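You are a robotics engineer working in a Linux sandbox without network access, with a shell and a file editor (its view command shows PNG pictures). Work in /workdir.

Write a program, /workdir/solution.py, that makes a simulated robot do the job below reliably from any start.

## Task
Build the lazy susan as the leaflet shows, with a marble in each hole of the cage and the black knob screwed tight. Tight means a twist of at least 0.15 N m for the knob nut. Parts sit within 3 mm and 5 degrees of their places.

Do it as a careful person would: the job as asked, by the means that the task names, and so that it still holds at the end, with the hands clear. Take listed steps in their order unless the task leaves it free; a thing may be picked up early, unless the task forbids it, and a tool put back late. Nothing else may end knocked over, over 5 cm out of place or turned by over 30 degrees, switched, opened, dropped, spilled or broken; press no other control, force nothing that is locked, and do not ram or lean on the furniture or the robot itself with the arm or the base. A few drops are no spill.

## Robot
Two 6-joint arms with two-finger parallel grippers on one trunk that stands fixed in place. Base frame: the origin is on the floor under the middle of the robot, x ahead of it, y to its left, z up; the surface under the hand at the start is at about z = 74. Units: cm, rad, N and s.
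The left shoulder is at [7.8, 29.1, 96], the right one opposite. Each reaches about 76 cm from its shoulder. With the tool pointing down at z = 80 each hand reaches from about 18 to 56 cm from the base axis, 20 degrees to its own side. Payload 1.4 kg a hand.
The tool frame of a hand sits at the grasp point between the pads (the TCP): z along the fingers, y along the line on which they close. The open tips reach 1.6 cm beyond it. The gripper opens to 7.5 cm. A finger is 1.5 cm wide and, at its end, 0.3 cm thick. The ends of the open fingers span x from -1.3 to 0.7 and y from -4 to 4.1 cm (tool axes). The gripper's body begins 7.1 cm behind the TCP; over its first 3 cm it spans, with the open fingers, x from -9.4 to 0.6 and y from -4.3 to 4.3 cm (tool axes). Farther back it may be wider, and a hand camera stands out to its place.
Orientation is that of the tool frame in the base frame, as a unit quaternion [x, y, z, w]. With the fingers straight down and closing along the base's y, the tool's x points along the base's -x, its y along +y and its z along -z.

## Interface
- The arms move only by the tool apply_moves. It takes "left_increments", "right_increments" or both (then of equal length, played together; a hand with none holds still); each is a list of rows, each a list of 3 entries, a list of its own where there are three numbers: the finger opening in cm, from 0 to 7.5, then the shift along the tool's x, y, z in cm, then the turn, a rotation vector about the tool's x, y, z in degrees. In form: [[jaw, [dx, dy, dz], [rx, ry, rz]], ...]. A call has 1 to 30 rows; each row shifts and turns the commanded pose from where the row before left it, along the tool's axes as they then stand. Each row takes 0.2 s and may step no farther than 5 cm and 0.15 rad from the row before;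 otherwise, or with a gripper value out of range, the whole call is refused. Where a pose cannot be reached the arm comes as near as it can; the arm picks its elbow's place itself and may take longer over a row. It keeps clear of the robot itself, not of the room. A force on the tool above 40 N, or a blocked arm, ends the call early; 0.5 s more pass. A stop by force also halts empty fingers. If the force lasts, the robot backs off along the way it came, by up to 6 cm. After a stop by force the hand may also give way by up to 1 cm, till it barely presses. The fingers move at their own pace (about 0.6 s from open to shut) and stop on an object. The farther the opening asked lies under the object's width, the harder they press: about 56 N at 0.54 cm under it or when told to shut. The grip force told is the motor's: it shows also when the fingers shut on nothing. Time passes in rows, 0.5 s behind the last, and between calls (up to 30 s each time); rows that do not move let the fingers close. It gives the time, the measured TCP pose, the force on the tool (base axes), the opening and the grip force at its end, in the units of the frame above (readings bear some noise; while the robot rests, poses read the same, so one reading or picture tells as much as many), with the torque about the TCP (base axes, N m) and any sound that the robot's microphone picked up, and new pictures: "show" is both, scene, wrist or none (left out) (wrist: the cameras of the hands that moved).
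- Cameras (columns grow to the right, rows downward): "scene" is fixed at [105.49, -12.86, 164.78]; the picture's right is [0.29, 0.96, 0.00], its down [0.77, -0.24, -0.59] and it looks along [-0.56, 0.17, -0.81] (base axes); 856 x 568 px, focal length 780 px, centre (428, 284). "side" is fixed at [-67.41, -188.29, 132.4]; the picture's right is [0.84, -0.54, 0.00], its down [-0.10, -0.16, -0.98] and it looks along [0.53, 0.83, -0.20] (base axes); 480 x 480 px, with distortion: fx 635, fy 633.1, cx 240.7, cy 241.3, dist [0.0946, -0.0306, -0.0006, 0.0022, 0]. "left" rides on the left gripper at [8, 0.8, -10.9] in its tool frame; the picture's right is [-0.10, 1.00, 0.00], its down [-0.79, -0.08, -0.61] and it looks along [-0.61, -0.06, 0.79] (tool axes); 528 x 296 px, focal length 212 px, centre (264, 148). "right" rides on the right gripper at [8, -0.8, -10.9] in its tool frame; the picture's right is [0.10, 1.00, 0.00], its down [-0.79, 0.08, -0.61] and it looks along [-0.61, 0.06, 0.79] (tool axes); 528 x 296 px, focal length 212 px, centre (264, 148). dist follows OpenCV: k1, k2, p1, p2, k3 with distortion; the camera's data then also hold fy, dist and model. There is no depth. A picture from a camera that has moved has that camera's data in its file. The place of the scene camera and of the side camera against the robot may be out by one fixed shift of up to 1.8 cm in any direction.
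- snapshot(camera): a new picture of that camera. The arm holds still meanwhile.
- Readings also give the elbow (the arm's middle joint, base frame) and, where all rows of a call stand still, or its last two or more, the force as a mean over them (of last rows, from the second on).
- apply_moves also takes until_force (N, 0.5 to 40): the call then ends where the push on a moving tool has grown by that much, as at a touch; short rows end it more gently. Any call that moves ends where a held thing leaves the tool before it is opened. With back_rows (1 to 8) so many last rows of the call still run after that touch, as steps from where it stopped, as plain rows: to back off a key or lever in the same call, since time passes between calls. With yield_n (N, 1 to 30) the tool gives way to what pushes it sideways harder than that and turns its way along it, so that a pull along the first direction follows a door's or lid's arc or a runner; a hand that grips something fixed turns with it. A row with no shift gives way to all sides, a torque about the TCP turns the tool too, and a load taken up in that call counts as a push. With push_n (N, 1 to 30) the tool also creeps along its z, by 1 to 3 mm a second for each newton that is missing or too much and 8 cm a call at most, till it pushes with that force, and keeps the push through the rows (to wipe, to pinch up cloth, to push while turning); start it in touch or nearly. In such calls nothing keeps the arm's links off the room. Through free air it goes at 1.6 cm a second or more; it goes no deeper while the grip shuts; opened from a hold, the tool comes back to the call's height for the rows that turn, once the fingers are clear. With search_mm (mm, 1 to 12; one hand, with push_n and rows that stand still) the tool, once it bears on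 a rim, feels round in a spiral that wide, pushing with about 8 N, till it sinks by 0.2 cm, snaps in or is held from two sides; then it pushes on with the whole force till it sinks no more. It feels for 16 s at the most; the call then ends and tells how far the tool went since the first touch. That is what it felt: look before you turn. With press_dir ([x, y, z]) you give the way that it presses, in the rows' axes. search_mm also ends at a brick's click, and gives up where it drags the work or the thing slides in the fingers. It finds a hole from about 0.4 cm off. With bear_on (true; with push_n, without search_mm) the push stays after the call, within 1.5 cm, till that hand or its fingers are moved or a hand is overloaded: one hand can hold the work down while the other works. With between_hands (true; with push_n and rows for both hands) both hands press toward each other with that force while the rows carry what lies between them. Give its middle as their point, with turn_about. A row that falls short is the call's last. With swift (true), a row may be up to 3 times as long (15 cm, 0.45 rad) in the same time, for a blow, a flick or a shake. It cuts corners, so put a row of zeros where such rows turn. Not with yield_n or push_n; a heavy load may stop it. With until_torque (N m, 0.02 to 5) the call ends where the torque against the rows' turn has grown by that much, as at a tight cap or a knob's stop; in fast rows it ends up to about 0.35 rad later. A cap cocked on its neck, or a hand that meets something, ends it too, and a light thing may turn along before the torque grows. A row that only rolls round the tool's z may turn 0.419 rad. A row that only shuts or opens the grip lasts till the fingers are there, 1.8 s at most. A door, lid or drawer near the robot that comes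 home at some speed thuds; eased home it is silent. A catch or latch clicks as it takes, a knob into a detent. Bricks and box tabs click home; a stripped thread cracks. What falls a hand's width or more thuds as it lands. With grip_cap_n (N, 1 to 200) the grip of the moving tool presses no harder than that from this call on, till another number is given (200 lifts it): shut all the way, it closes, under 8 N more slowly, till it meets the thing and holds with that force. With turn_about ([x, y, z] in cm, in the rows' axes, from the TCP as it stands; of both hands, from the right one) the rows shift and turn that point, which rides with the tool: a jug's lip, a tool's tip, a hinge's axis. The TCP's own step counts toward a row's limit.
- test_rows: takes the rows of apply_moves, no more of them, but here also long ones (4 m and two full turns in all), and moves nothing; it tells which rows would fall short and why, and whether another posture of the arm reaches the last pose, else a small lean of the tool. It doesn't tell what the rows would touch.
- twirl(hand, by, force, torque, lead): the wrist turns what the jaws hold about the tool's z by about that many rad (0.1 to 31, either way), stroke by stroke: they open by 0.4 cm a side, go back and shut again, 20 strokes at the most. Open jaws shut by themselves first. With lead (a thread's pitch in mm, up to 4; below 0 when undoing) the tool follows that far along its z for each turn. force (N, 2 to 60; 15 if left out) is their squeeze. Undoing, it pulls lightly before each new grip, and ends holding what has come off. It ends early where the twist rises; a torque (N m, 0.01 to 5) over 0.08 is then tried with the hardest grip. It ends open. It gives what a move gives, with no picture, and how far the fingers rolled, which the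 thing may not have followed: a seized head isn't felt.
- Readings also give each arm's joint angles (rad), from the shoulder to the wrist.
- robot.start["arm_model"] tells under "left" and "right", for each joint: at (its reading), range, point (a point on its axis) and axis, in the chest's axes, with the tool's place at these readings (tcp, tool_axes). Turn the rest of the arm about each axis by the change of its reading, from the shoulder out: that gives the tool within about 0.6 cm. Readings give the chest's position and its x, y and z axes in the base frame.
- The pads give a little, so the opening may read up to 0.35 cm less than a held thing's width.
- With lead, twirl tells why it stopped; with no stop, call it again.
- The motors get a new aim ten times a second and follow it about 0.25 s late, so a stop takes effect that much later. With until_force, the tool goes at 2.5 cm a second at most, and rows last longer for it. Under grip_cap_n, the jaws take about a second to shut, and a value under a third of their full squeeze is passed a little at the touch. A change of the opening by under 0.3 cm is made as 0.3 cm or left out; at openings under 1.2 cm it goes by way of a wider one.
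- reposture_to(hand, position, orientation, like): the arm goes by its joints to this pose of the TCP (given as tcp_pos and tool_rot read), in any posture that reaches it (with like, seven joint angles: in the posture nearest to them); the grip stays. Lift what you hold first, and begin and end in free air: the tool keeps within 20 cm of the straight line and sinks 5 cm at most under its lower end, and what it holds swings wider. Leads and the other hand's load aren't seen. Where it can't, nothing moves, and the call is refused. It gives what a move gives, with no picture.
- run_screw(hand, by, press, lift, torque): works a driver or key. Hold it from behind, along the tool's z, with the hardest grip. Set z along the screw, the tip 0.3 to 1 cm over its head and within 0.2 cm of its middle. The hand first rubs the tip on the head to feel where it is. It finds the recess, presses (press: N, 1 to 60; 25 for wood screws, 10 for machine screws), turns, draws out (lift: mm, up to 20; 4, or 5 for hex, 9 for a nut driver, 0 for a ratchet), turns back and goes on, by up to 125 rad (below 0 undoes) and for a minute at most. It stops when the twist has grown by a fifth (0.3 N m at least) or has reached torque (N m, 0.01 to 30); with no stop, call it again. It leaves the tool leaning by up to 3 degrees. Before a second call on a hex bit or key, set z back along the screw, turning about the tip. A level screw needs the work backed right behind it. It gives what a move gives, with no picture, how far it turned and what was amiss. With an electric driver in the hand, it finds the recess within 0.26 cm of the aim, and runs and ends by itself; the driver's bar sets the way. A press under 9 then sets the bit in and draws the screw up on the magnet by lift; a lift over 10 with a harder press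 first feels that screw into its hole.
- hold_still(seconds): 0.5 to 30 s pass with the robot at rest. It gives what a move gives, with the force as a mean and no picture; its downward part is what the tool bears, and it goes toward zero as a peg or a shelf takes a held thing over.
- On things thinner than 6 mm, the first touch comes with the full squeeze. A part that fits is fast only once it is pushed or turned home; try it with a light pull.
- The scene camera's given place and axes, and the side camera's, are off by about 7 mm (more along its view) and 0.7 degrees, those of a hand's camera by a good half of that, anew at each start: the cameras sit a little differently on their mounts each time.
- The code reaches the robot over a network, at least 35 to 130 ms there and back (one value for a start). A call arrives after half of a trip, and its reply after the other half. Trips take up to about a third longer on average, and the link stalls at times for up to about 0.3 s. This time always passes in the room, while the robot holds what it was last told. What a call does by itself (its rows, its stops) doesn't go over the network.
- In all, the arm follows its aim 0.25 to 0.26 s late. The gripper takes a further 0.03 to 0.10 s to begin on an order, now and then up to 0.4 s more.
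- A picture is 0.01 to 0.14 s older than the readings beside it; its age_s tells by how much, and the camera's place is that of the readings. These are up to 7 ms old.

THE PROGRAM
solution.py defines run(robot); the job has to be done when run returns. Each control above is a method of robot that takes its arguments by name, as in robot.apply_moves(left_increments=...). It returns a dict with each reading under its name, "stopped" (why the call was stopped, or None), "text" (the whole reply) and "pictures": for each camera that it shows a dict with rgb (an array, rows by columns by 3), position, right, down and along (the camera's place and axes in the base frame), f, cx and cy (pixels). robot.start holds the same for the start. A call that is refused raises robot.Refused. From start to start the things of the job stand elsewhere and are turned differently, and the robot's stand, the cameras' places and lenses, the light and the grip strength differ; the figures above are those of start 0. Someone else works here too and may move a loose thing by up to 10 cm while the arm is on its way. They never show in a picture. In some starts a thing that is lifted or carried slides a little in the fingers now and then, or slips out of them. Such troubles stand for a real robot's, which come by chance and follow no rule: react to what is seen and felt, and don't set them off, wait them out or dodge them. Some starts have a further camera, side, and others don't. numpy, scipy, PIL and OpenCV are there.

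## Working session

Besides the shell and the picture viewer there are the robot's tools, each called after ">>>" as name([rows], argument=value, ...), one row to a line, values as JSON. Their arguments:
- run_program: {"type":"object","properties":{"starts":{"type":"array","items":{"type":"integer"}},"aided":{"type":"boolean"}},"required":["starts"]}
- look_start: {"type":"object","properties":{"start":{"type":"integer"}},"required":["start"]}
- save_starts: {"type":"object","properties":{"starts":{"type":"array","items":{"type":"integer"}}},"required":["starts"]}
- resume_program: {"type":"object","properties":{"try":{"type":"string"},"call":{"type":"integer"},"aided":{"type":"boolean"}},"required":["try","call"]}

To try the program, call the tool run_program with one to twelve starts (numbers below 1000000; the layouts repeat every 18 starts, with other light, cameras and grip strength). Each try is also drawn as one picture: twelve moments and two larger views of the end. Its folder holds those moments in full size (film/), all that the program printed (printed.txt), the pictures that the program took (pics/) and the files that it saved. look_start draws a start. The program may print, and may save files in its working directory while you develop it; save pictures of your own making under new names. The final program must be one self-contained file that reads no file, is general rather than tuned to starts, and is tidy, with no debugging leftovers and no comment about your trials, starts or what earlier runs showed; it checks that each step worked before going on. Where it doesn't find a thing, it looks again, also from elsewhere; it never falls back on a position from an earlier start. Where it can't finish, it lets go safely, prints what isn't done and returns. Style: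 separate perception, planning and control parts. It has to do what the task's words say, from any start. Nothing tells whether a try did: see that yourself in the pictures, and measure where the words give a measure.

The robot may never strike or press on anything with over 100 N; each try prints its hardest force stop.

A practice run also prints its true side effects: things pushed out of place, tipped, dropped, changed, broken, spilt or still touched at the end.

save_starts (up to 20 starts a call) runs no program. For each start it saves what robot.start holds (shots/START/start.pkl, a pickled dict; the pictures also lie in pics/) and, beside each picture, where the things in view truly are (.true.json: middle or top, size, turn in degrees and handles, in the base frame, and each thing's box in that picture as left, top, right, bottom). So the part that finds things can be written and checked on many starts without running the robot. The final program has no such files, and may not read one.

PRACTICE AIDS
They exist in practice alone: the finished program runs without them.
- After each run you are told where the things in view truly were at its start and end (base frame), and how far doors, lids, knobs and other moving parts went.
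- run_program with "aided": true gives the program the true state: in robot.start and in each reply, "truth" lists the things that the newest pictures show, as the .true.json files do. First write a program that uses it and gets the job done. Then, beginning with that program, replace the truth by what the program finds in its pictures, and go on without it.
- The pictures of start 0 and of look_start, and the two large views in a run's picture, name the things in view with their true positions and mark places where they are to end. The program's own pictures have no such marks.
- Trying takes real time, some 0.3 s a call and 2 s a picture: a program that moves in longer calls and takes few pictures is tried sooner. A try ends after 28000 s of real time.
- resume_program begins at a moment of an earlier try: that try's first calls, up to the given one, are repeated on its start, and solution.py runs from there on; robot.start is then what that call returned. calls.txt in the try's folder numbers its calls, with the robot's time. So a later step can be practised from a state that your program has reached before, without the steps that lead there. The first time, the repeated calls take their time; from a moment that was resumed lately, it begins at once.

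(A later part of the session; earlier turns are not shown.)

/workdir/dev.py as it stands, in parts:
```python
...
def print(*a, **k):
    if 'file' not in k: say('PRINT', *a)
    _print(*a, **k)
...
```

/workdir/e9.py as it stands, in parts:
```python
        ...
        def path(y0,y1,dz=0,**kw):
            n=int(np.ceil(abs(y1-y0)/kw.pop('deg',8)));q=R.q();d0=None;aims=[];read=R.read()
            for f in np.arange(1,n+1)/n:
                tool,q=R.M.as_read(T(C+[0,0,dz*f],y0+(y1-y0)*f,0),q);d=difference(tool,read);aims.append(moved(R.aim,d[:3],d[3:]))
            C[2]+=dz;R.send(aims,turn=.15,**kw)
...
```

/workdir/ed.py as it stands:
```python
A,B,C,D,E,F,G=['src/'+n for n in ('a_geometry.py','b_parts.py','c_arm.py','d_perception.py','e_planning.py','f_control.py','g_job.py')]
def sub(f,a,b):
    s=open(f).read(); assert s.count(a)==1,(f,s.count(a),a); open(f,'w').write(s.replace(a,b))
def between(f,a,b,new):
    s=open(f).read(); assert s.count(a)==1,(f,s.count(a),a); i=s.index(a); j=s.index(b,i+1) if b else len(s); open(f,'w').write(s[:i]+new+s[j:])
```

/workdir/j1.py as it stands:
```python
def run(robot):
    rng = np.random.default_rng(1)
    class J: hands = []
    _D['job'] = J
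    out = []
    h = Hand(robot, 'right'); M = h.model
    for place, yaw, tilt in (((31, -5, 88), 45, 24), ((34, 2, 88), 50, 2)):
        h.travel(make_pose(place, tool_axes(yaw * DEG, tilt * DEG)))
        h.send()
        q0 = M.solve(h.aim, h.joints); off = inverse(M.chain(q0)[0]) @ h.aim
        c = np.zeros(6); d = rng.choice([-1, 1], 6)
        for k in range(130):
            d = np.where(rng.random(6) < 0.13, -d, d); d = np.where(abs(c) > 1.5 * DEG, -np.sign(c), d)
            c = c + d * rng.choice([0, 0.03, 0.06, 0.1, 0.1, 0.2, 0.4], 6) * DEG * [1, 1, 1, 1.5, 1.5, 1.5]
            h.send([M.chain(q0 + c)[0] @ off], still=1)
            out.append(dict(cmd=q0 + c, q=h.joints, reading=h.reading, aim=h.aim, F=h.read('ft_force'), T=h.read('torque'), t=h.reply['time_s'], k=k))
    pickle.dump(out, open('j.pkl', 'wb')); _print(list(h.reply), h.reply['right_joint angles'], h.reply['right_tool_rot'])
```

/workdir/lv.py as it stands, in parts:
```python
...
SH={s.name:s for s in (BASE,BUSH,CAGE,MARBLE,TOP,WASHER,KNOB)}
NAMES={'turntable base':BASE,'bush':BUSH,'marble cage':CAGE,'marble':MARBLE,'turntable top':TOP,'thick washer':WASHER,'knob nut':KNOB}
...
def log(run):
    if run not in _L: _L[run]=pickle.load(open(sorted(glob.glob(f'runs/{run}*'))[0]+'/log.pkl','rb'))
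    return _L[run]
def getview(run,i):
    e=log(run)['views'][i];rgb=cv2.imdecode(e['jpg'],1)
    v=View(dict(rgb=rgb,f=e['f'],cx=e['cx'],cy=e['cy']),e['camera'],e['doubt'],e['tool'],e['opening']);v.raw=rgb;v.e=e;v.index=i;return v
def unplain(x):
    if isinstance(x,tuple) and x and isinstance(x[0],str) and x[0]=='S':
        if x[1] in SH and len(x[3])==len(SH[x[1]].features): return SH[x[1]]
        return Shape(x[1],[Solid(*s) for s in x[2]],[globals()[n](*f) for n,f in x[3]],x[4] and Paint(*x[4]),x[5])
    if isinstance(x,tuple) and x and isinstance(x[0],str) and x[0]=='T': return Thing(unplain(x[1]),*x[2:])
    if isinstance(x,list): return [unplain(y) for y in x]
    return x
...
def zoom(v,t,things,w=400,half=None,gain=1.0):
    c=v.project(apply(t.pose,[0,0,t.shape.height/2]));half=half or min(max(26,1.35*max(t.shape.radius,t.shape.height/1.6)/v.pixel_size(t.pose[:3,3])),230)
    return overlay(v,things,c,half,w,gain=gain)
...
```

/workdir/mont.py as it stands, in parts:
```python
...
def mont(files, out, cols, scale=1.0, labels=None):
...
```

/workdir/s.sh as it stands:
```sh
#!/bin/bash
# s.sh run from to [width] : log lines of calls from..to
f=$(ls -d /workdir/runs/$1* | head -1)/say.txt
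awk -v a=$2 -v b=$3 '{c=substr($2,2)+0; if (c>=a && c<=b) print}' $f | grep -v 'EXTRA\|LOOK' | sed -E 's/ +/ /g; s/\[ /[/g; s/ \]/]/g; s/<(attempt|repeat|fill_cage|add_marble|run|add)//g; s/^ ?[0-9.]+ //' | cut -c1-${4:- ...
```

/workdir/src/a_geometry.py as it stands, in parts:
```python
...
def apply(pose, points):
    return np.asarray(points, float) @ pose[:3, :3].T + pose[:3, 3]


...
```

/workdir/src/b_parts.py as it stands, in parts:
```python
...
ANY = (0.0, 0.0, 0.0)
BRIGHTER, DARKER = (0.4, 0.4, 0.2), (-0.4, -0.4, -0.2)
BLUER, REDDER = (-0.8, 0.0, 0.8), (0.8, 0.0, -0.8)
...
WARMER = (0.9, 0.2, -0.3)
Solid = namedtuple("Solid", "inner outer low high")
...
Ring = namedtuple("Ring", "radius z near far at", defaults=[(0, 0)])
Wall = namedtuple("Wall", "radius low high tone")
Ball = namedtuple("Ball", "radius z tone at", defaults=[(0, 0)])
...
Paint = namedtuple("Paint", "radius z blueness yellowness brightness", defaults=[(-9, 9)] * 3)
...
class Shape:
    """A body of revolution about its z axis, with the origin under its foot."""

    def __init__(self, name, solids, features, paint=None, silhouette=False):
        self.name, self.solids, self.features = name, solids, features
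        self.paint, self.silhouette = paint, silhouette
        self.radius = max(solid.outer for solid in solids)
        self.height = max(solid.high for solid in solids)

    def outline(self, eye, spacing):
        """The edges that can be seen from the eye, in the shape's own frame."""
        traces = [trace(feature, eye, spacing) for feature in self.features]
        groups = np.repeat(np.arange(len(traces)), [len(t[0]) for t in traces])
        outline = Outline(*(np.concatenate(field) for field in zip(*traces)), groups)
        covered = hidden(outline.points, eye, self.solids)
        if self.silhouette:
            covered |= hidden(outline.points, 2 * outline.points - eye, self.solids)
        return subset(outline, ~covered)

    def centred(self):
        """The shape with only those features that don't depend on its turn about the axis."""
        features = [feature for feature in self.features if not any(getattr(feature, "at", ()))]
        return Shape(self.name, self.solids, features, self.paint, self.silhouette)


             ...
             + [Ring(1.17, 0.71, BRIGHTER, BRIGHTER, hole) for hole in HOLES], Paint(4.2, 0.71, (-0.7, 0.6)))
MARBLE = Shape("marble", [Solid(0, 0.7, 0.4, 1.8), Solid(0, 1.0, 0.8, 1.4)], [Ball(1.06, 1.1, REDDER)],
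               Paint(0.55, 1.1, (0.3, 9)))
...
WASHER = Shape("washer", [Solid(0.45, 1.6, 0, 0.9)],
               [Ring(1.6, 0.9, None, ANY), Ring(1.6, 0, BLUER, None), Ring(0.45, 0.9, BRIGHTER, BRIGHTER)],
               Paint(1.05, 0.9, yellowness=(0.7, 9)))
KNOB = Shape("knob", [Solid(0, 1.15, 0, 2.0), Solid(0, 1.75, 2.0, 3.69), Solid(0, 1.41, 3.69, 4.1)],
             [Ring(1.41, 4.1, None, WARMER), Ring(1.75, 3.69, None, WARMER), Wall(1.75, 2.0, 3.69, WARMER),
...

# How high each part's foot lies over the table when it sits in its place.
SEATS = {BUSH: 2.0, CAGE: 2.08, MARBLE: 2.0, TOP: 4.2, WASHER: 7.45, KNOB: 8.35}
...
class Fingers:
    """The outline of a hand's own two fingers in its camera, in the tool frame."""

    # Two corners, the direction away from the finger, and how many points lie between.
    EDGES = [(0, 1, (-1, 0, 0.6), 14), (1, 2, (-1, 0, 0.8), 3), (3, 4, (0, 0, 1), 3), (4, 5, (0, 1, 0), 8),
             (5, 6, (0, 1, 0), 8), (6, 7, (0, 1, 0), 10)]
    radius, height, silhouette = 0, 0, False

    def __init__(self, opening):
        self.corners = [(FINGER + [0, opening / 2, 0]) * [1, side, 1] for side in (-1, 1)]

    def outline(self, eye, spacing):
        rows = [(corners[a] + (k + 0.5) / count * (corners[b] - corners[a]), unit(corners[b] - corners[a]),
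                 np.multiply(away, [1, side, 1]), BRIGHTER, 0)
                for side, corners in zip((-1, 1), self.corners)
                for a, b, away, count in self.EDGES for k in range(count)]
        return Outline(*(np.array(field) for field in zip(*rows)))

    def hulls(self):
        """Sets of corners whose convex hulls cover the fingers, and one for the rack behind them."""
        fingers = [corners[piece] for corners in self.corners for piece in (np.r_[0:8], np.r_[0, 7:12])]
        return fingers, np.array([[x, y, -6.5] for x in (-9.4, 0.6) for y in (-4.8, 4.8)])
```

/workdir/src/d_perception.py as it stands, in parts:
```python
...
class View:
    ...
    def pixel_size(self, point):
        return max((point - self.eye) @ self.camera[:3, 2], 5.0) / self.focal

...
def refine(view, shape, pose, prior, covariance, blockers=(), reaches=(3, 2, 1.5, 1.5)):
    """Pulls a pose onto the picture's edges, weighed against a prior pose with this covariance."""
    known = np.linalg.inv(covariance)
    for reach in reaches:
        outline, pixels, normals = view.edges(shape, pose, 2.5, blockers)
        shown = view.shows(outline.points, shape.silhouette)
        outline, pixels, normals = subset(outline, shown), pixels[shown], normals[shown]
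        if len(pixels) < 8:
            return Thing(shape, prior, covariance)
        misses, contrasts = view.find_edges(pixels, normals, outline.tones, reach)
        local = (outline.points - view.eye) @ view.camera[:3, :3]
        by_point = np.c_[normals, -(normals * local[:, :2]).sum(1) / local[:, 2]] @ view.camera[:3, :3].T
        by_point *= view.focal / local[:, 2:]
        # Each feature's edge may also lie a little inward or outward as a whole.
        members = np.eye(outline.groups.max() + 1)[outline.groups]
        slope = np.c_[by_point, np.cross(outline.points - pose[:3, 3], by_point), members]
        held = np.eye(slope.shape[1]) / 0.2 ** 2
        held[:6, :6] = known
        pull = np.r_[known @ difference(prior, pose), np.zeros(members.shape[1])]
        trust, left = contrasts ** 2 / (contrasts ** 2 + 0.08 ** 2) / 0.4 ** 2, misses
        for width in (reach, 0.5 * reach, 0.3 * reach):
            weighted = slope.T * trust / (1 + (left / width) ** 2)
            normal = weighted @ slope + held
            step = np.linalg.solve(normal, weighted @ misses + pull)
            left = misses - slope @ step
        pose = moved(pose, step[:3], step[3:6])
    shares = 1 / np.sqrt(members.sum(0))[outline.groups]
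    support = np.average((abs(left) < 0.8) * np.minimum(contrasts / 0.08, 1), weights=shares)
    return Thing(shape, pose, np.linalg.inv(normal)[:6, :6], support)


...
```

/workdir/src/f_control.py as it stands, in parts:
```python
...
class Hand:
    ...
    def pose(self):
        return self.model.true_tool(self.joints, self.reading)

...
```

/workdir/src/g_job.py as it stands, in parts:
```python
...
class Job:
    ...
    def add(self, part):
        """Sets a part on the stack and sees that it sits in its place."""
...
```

View /workdir/v/pj.png

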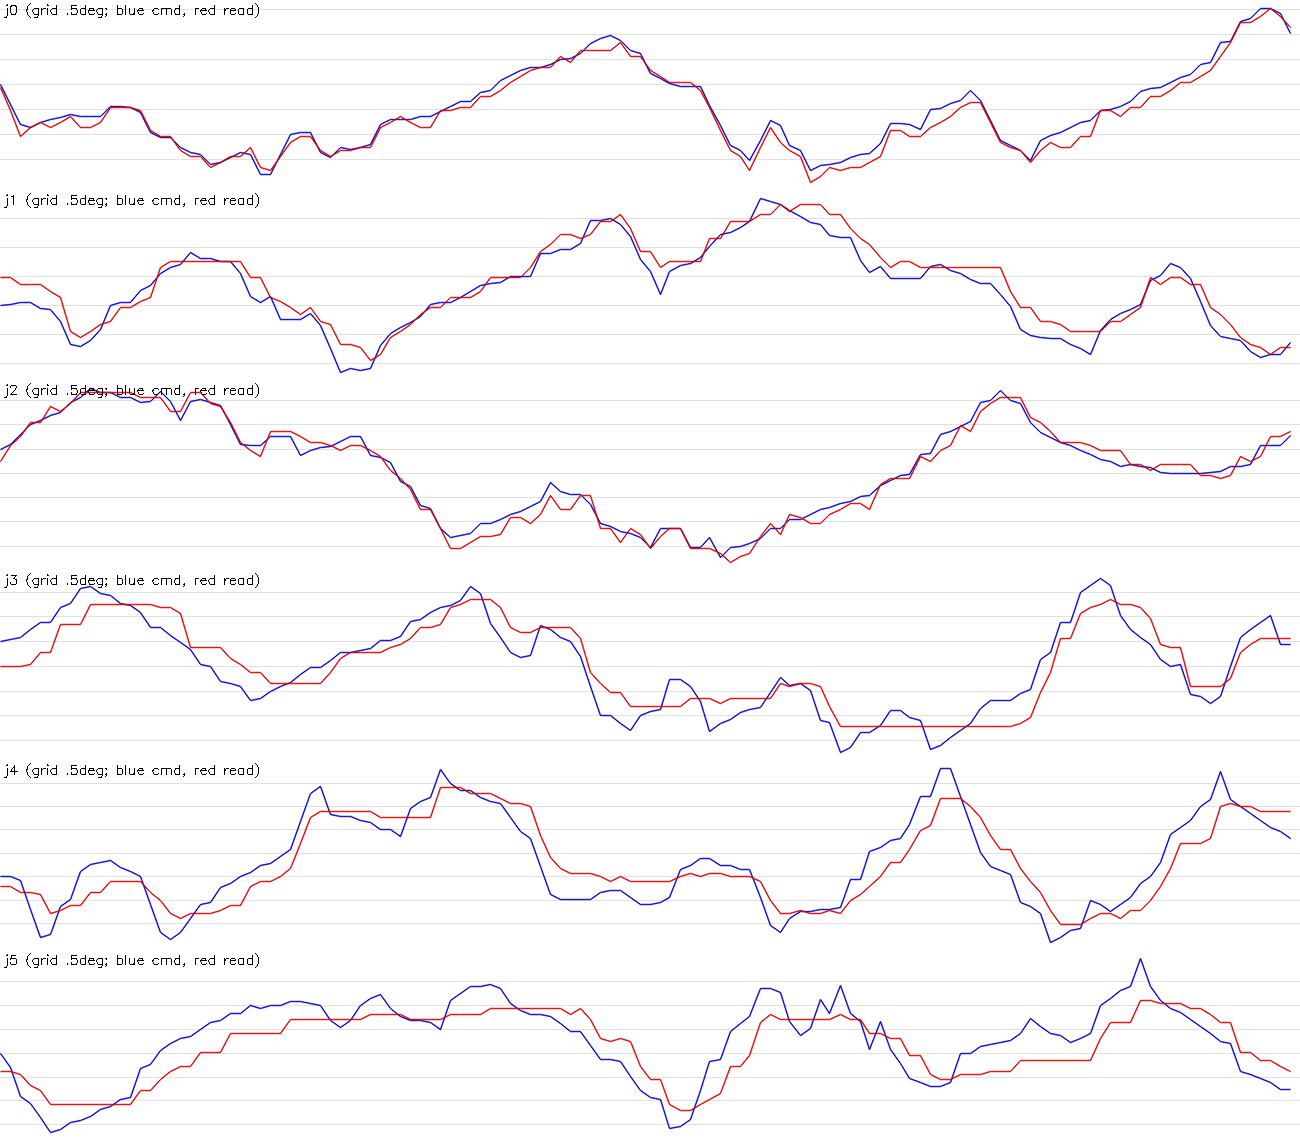

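```bash
cd /workdir
python - <<'EOF'
from ed import *
# ---- parts
sub(B,'[Ball(1.06, 1.1, REDDER)]','[Ball(1.05, 1.1, REDDER)]')
sub(B,'[Ring(1.6, 0.9, None, ANY), Ring(1.6, 0, BLUER, None), Ring(0.45, 0.9, BRIGHTER, BRIGHTER)]','[Ring(1.585, 0.9, None, ANY), Ring(1.585, 0, BLUER, None), Ring(0.45, 0.9, BRIGHTER, BRIGHTER)]')
between(B,'KNOB = Shape(','# How high each','''KNOB = Shape("knob", [Solid(0, 1.14, 0, 2.0), Solid(0, 1.73, 2.0, 3.69), Solid(0, 1.4, 3.69, 4.1)],
             [Ring(1.4, 4.1, None, ANY), Ring(1.73, 3.69, None, WARMER), Wall(1.73, 2.0, 3.69, WARMER),
              Ring(1.73, 2.0, WARMER, None), Wall(1.14, 0, 2.0, WARMER), Ring(1.14, 0, WARMER, None)],
             Paint(0.9, 2.3, (-1.1, 0.6), brightness=(-9, 0.2)), silhouette=True, facets=0.04)

''')
sub(B,'''    """A body of revolution about its z axis, with the origin under its foot."""

    def __init__(self, name, solids, features, paint=None, silhouette=False):
        self.name, self.solids, self.features = name, solids, features
        self.paint, self.silhouette = paint, silhouette
''','''    """A body of revolution about its z axis, with the origin under its foot; `facets` is how far it is from round."""

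    def __init__(self, name, solids, features, paint=None, silhouette=False, facets=0.0):
        self.name, self.solids, self.features = name, solids, features
        self.paint, self.silhouette, self.facets = paint, silhouette, facets
''')
sub(B,'features, self.paint, self.silhouette)','features, self.paint, self.silhouette, self.facets)')
sub(B,'radius, height, silhouette = 0, 0, False','radius, height, facets, silhouette = 0, 0, 0, False')
sub(D,'''    known = np.linalg.inv(covariance)
    for reach in reaches:
''','''    known, slack = np.linalg.inv(covariance), shape.facets / view.pixel_size(pose[:3, 3])
    for reach in np.add(reaches, slack):
''')
sub(D,"/ 0.4 ** 2, misses","/ (0.4 + slack) ** 2, misses")
sub(D,"for width in (reach, 0.5 * reach, 0.3 * reach):","for width in (reach, 0.5 * reach, 0.3 * reach + 0.5 * slack):")
sub(D,"(abs(left) < 0.8)","(abs(left) < 0.8 + slack)")
EOF
cat > rf.py <<'EOF'
"""re-run logged fits of one shape with the current code: rf.py runs shape"""
from lv import *
import os
def refit(run,name,tags=None):
    L=log(run);out=[]
    for j,n,a,k,r in L['fits']:
        if n=='scan' or a[0][1][1]!=name or (tags and L['views'][j]['tag'].split('<')[0] not in tags): continue
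        a=unplain(a);k={q:unplain(x) for q,x in k.items() if x is not None};v=getview(run,j);a[0]=a[0]._replace(shape=SH.get(name,a[0].shape))
        if n=='find_again': n='recognise';a=a[:1]+a[2:3];k={}
        r2=globals()[n](v,*a,**k);f=lambda r:r and (r._replace(pose=v.tool@r.pose) if n=='measure_load' else r)
        out.append((j,n,v,f(unplain(r)),f(r2)))
    return out
def dz(v,t):
    if not t: return np.nan
    nm={s.name:k for k,s in NAMES.items()}[t.shape.name];ts=[x for x in v.e['truth'] if x['name']==nm]
    if not ts: return np.nan
    c=apply(t.pose,[0,0,t.shape.height/2]);x=min(ts,key=lambda x:np.linalg.norm(c-x['centre']));return c[2]-x['centre'][2]
if __name__=='__main__':
    for d in sorted(glob.glob(f'runs/{sys.argv[1]}*')):
        run=os.path.basename(d)
        print(run,' | '.join('%d%s %.2f,%.2f>%.2f,%.2f'%(j,n[0],dz(v,a),a.support if a else 0,dz(v,b),b.support if b else 0) for j,n,v,a,b in refit(run,sys.argv[2],sys.argv[3:]) if a or b))
EOF
python rf.py 018 knob inspect grasp go_over_stack; python rf.py 018_start0 knob regrip_knob
```

```text
018_start0 90r -0.37,0.95>-0.24,0.95 | 92r -0.33,1.00>nan,0.00 | 93r -0.41,1.00>-0.26,1.00 | 94r -0.38,0.98>-0.24,1.00 | 95m -0.29,1.00>-0.28,1.00 | 98r -0.14,0.61>-0.09,0.94 | 98r nan,0.00>-0.04,0.93 | 100r -0.07,0.78>-0.08,0.96 | 100r -0.02,0.79>-0.02,0.96 | 103r nan,0.00>-0.14,0.95 | 103r -0.06,0.80>-0.07,0.93
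018_start1 92r 0.05,0.91>0.16,0.96 | 93r 0.00,0.82>0.17,0.83 | 94m -0.06,0.84>-0.01,0.86 | 115r 0.12,0.74>0.20,0.96 | 115r 0.17,0.74>0.28,0.96
018_start2 90r -0.19,0.96>-0.06,1.00 | 91r -0.09,0.94>-0.03,0.94 | 92m 0.34,0.61>0.16,0.72 | 102r nan,0.00>-0.01,0.90 | 102r nan,0.00>0.05,0.91
018_start3 98r -0.03,0.98>0.06,0.98 | 99r -0.04,0.91>0.08,0.94 | 100m -0.12,0.94>-0.07,1.00 | 120r -0.04,0.66>0.18,0.88 | 120r 0.15,0.69>0.25,0.89
018_start0 96r -0.22,0.88>-0.16,0.88 | 97r nan,0.00>1.16,0.65 | 99r 1.21,0.56>0.05,0.88 | 101r 0.36,0.67>0.32,0.84 | 102r nan,0.00>-0.01,0.85 | 104r 0.20,0.62>0.67,0.60 | 105r nan,0.00>1.11,0.65
```

```bash
cd /workdir && python - <<'EOF'
from rf import *
ims=[];labs=[]
for run,js in (('018_start2',[92]),('018_start1',[93,94]),('018_start0',[95])):
    for j,n,v,a,b in refit(run,'knob'):
        if j in js: ims+=[zoom(v,b,[b],320,half=55),zoom(v,b,[],320,half=55,gain=.55)];labs+=[f'{run[-6:]} {j}']*2
mont(ims,'v/lv.png',4,1,labs)
EOF
```

```text
(no output)
```

View /workdir/v/lv.png

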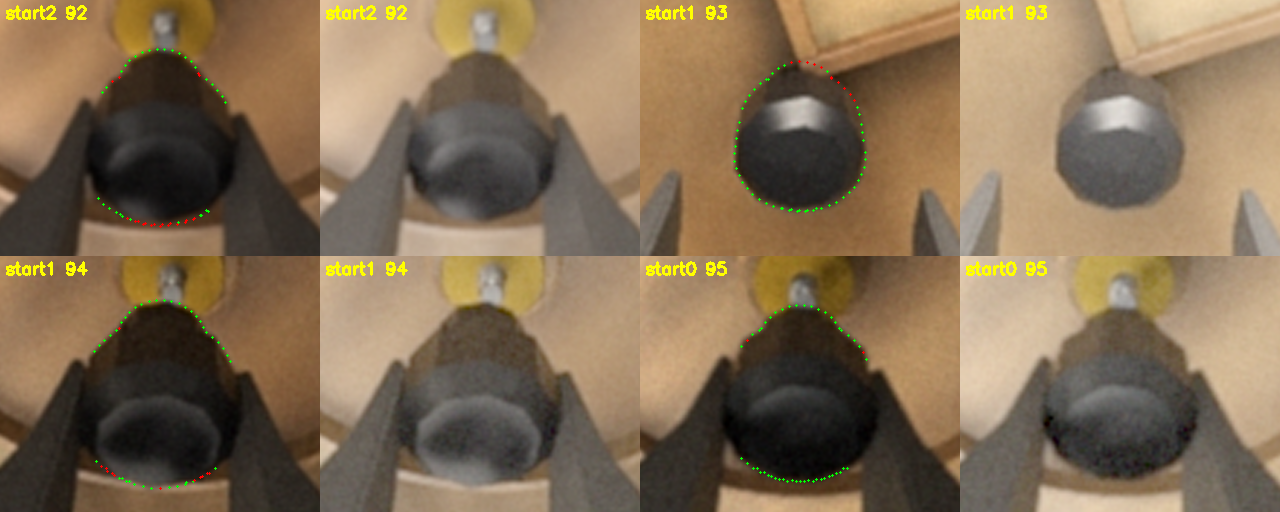

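```bash
cd /workdir && for s in 1 3; do grep 'stroke<' runs/018_start$s/say.txt | sed -E 's/.*Tz ([-0-9.]+) .*/\1/' | tr '\n' ' '; echo; done; ./s.sh 018_start1 712 730 150 | sed 's/ \. r / /; s/sd \[[^]]*\] //' | grep -v NONE | cut -c1-140; ./s.sh 018_start3 738 745 150 | sed 's/ \. r / /; s/sd \[[^]]*\] //' | grep -v NONE | cut -c1-140
```

```text
0.07 0.1 0.09 0.07 0.06 0.1 0.08 0.07 0.1 0.09 0.11 0.09 0.08 0.08 0.1 0.07 0.1 0.08 0.1 0.08 0.11 0.11 0.11 0.1 0.1 0.06 0.09 0.1 0.13 0.12 0.1 0.13 0.1 0.1 0.1 0.08 0.07 0.07 0.08 0.11 0.09 0.1 0.08 0.08 0.1 0.1 0.08 0.11 0.1 0.07 0.05 0.12 0.09 0.11 0.1 0.01 0.11 0.08 0.04 0.22 -0.31 0.03 0.33 0.5 
0.1 0.09 0.07 0.07 0.13 0.08 0.07 0.07 0.06 0.07 0.06 0.05 0.12 0.07 0.06 0.08 0.07 0.09 0.12 0.08 0.05 0.1 0.07 0.09 0.09 0.09 0.06 0.1 0.12 0.12 0.06 0.06 0.1 0.08 0.08 0.12 0.08 0.07 0.06 0.1 0.08 0.08 0.05 0.14 0.06 0.08 0.07 0.09 0.09 0.1 0.1 0.03 0.08 0.09 0.09 0.09 0.06 0.09 0.08 0.36 0.45 
c712 settle<regrip_knob<screw_knob n 2 p [30.23 -6.06 86.2] yt 80 0 lag [-0.11 0.02 -0.06] F [2.5 3.5 -1.6] Tz 0.03 w 6.48 
c713 shut<regrip_knob<screw_knob n 3 p [30.09 -6.05 86.23] yt 80 0 lag [-0.26 0.03 -0.03] F [-0.8 -1. 0.7] Tz 0.0 w 3.48 
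c714 stroke<screw_knob n 8 p [30.06 -5.99 86.2] yt 45 0 lag [-0.25 0.01 -0.03] F [-5.4 -6. 0.9] Tz 0.08 w 3.48 
c715 stroke<screw_knob n 8 p [30.07 -5.9 86.21] yt 9 0 lag [-0.26 0.01 -0.02] F [2.4 1.6 -1.9] Tz 0.04 w 3.48 
c716 stroke<screw_knob n 8 p [30.15 -5.93 86.21] yt -27 0 lag [-0.25 -0.05 -0.] F [2.8 1.3 -0.8] Tz 0.22 w 3.48 
c717 open<screw_knob n 3 p [30.1 -5.94 86.19] yt -29 0 lag [-0.29 -0.06 -0.02] F [1.7 0.8 -3.] Tz 0.04 w 6.48 
c718 move<regrip_knob<screw_knob n 19 p [30.2 -6.21 86.28] yt 99 1 lag [-0.29 -0.26 0.05] F [4.3 2.7 -1.9] Tz -0.08 w 6.48 
c719 move<regrip_knob<screw_knob n 3 p [30.25 -5.93 86.4] yt 93 0 lag [-0.23 -0.18 0.23] F [-4.1 -3.5 0.1] Tz 0.05 w 6.48 
c720 look<look<regrip_knob n 1 p [30.25 -5.92 86.4] yt 92 0 lag [-0.23 -0.17 0.23] F [-4.1 -3.4 -0.4] Tz 0.09 w 6.48 
c720 FIT 114 recognise knob [30.12 -5.89 82.36] sup 0.77 err [-0.38 -0.4 0.01] tilt 0/0.3 0.0s
c720 FIT 114 recognise assembly [30.15 -5.86 74.03] sup 0.83 err [-0.36 -0.38 0.03] tilt 0/0.2 0.0s
c721 move<regrip_knob<screw_knob n 3 p [30.1 -5.93 86.08] yt 81 0 lag [-0.25 -0.16 0.11] F [-4.5 -3.5 0.5] Tz 0.06 w 6.48 
c722 shut<regrip_knob<screw_knob n 3 p [30.15 -5.79 86.05] yt 81 0 lag [-0.21 -0.02 0.08] F [-3.9 -5.1 -0.1] Tz 0.09 w 3.48 
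c723 stroke<screw_knob n 8 p [30.13 -5.77 86.08] yt 65 1 lag [-0.36 -0.07 0.09] F [2.4 3.5 1.4] Tz -0.31 w 3.48 stopped in row 4 (right hand
c724 stroke<screw_knob n 3 p [30.24 -5.86 86.08] yt 65 0 lag [0.06 -0.07 0.03] F [-6.9 -4.5 -0.3] Tz 0.03 w 3.48 
c725 stroke<screw_knob n 3 p [30.25 -5.89 86.07] yt 65 1 lag [0.14 -0.16 0.06] F [2. 6.4 5.] Tz 0.33 w 3.48 
c726 stroke<screw_knob n 3 p [30.26 -5.87 86.06] yt 64 0 lag [0.22 -0.24 0.06] F [-5.2 -6.1 0.7] Tz 0.5 w 3.48 
c727 open<screw_knob n 3 p [30.18 -5.88 86.05] yt 61 0 lag [0.15 -0.23 0.06] F [-0.2 0.7 1.4] Tz 0.03 w 6.48 
c728 move<screw_knob n 6 p [30.15 -5.74 89.75] yt 62 0 lag [0.11 -0.09 -0.24] F [0.6 0.8 -2.2] Tz 0.05 w 6.48 
c729 travel<go_over_stack<screw_knob n 6 p [28.19 -8.75 90.43] yt 45 7 lag [0.03 -0.29 -0.18] F [3.8 4. 0.7] Tz 0.08 w 6.48 
c730 look<look<go_over_stack n 1 p [28.21 -8.72 90.43] yt 45 7 lag [0.05 -0.26 -0.18] F [4. 4.1 0.9] Tz 0.05 w 6.48 
c730 FIT 115 find_again assembly [30.25 -5.9 74.1] sup 0.72 err [-0.25 -0.51 0.1] tilt 0/0.1 0.0s
c730 FIT 115 recognise knob [30.18 -6.02 82.47] sup 0.74 err [-0.32 -0.61 0.12] tilt 0/0.5 0.0s
c730 FIT 115 recognise knob [30.15 -6.06 82.52] sup 0.74 err [-0.35 -0.64 0.17] tilt 0/0.5 0.0s
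c730 PRINT The lazy susan is built.
c738 settle<regrip_knob<screw_knob n 2 p [30.12 -0.96 86.28] yt 86 0 lag [-0.19 0.26 -0.52] F [-3.9 -6.4 -0.9] Tz 0.05 w 6.44 
c739 shut<regrip_knob<screw_knob n 3 p [30.09 -1.02 86.25] yt 86 0 lag [-0.22 0.2 -0.56] F [-1.4 -1.5 0.5] Tz 0.0 w 3.35 
c740 stroke<screw_knob n 8 p [29.99 -0.95 86.27] yt 51 1 lag [-0.22 0.25 -0.53] F [-2.5 -3.6 -1.3] Tz 0.09 w 3.35 
c741 stroke<screw_knob n 8 p [29.99 -0.95 86.27] yt 14 1 lag [-0.15 0.24 -0.49] F [5.4 4.6 0.1] Tz 0.08 w 3.35 
c742 stroke<screw_knob n 8 p [29.97 -0.96 86.24] yt -20 0 lag [-0.08 0.13 -0.46] F [-0.1 -3. -2.4] Tz 0.36 w 3.35 
c743 stroke<screw_knob n 3 p [29.96 -0.95 86.25] yt -22 0 lag [-0.02 0.03 -0.43] F [3.9 1.3 1.8] Tz 0.45 w 3.35 
c744 open<screw_knob n 3 p [29.89 -0.95 86.25] yt -25 1 lag [-0.1 0.03 -0.43] F [-0.3 -1.3 0.3] Tz 0.07 w 6.44 
c745 move<screw_knob n 7 p [29.7 -0.9 89.89] yt -25 1 lag [-0.29 0.08 -0.79] F [1.6 0.5 -3.1] Tz 0.03 w 6.44 
```

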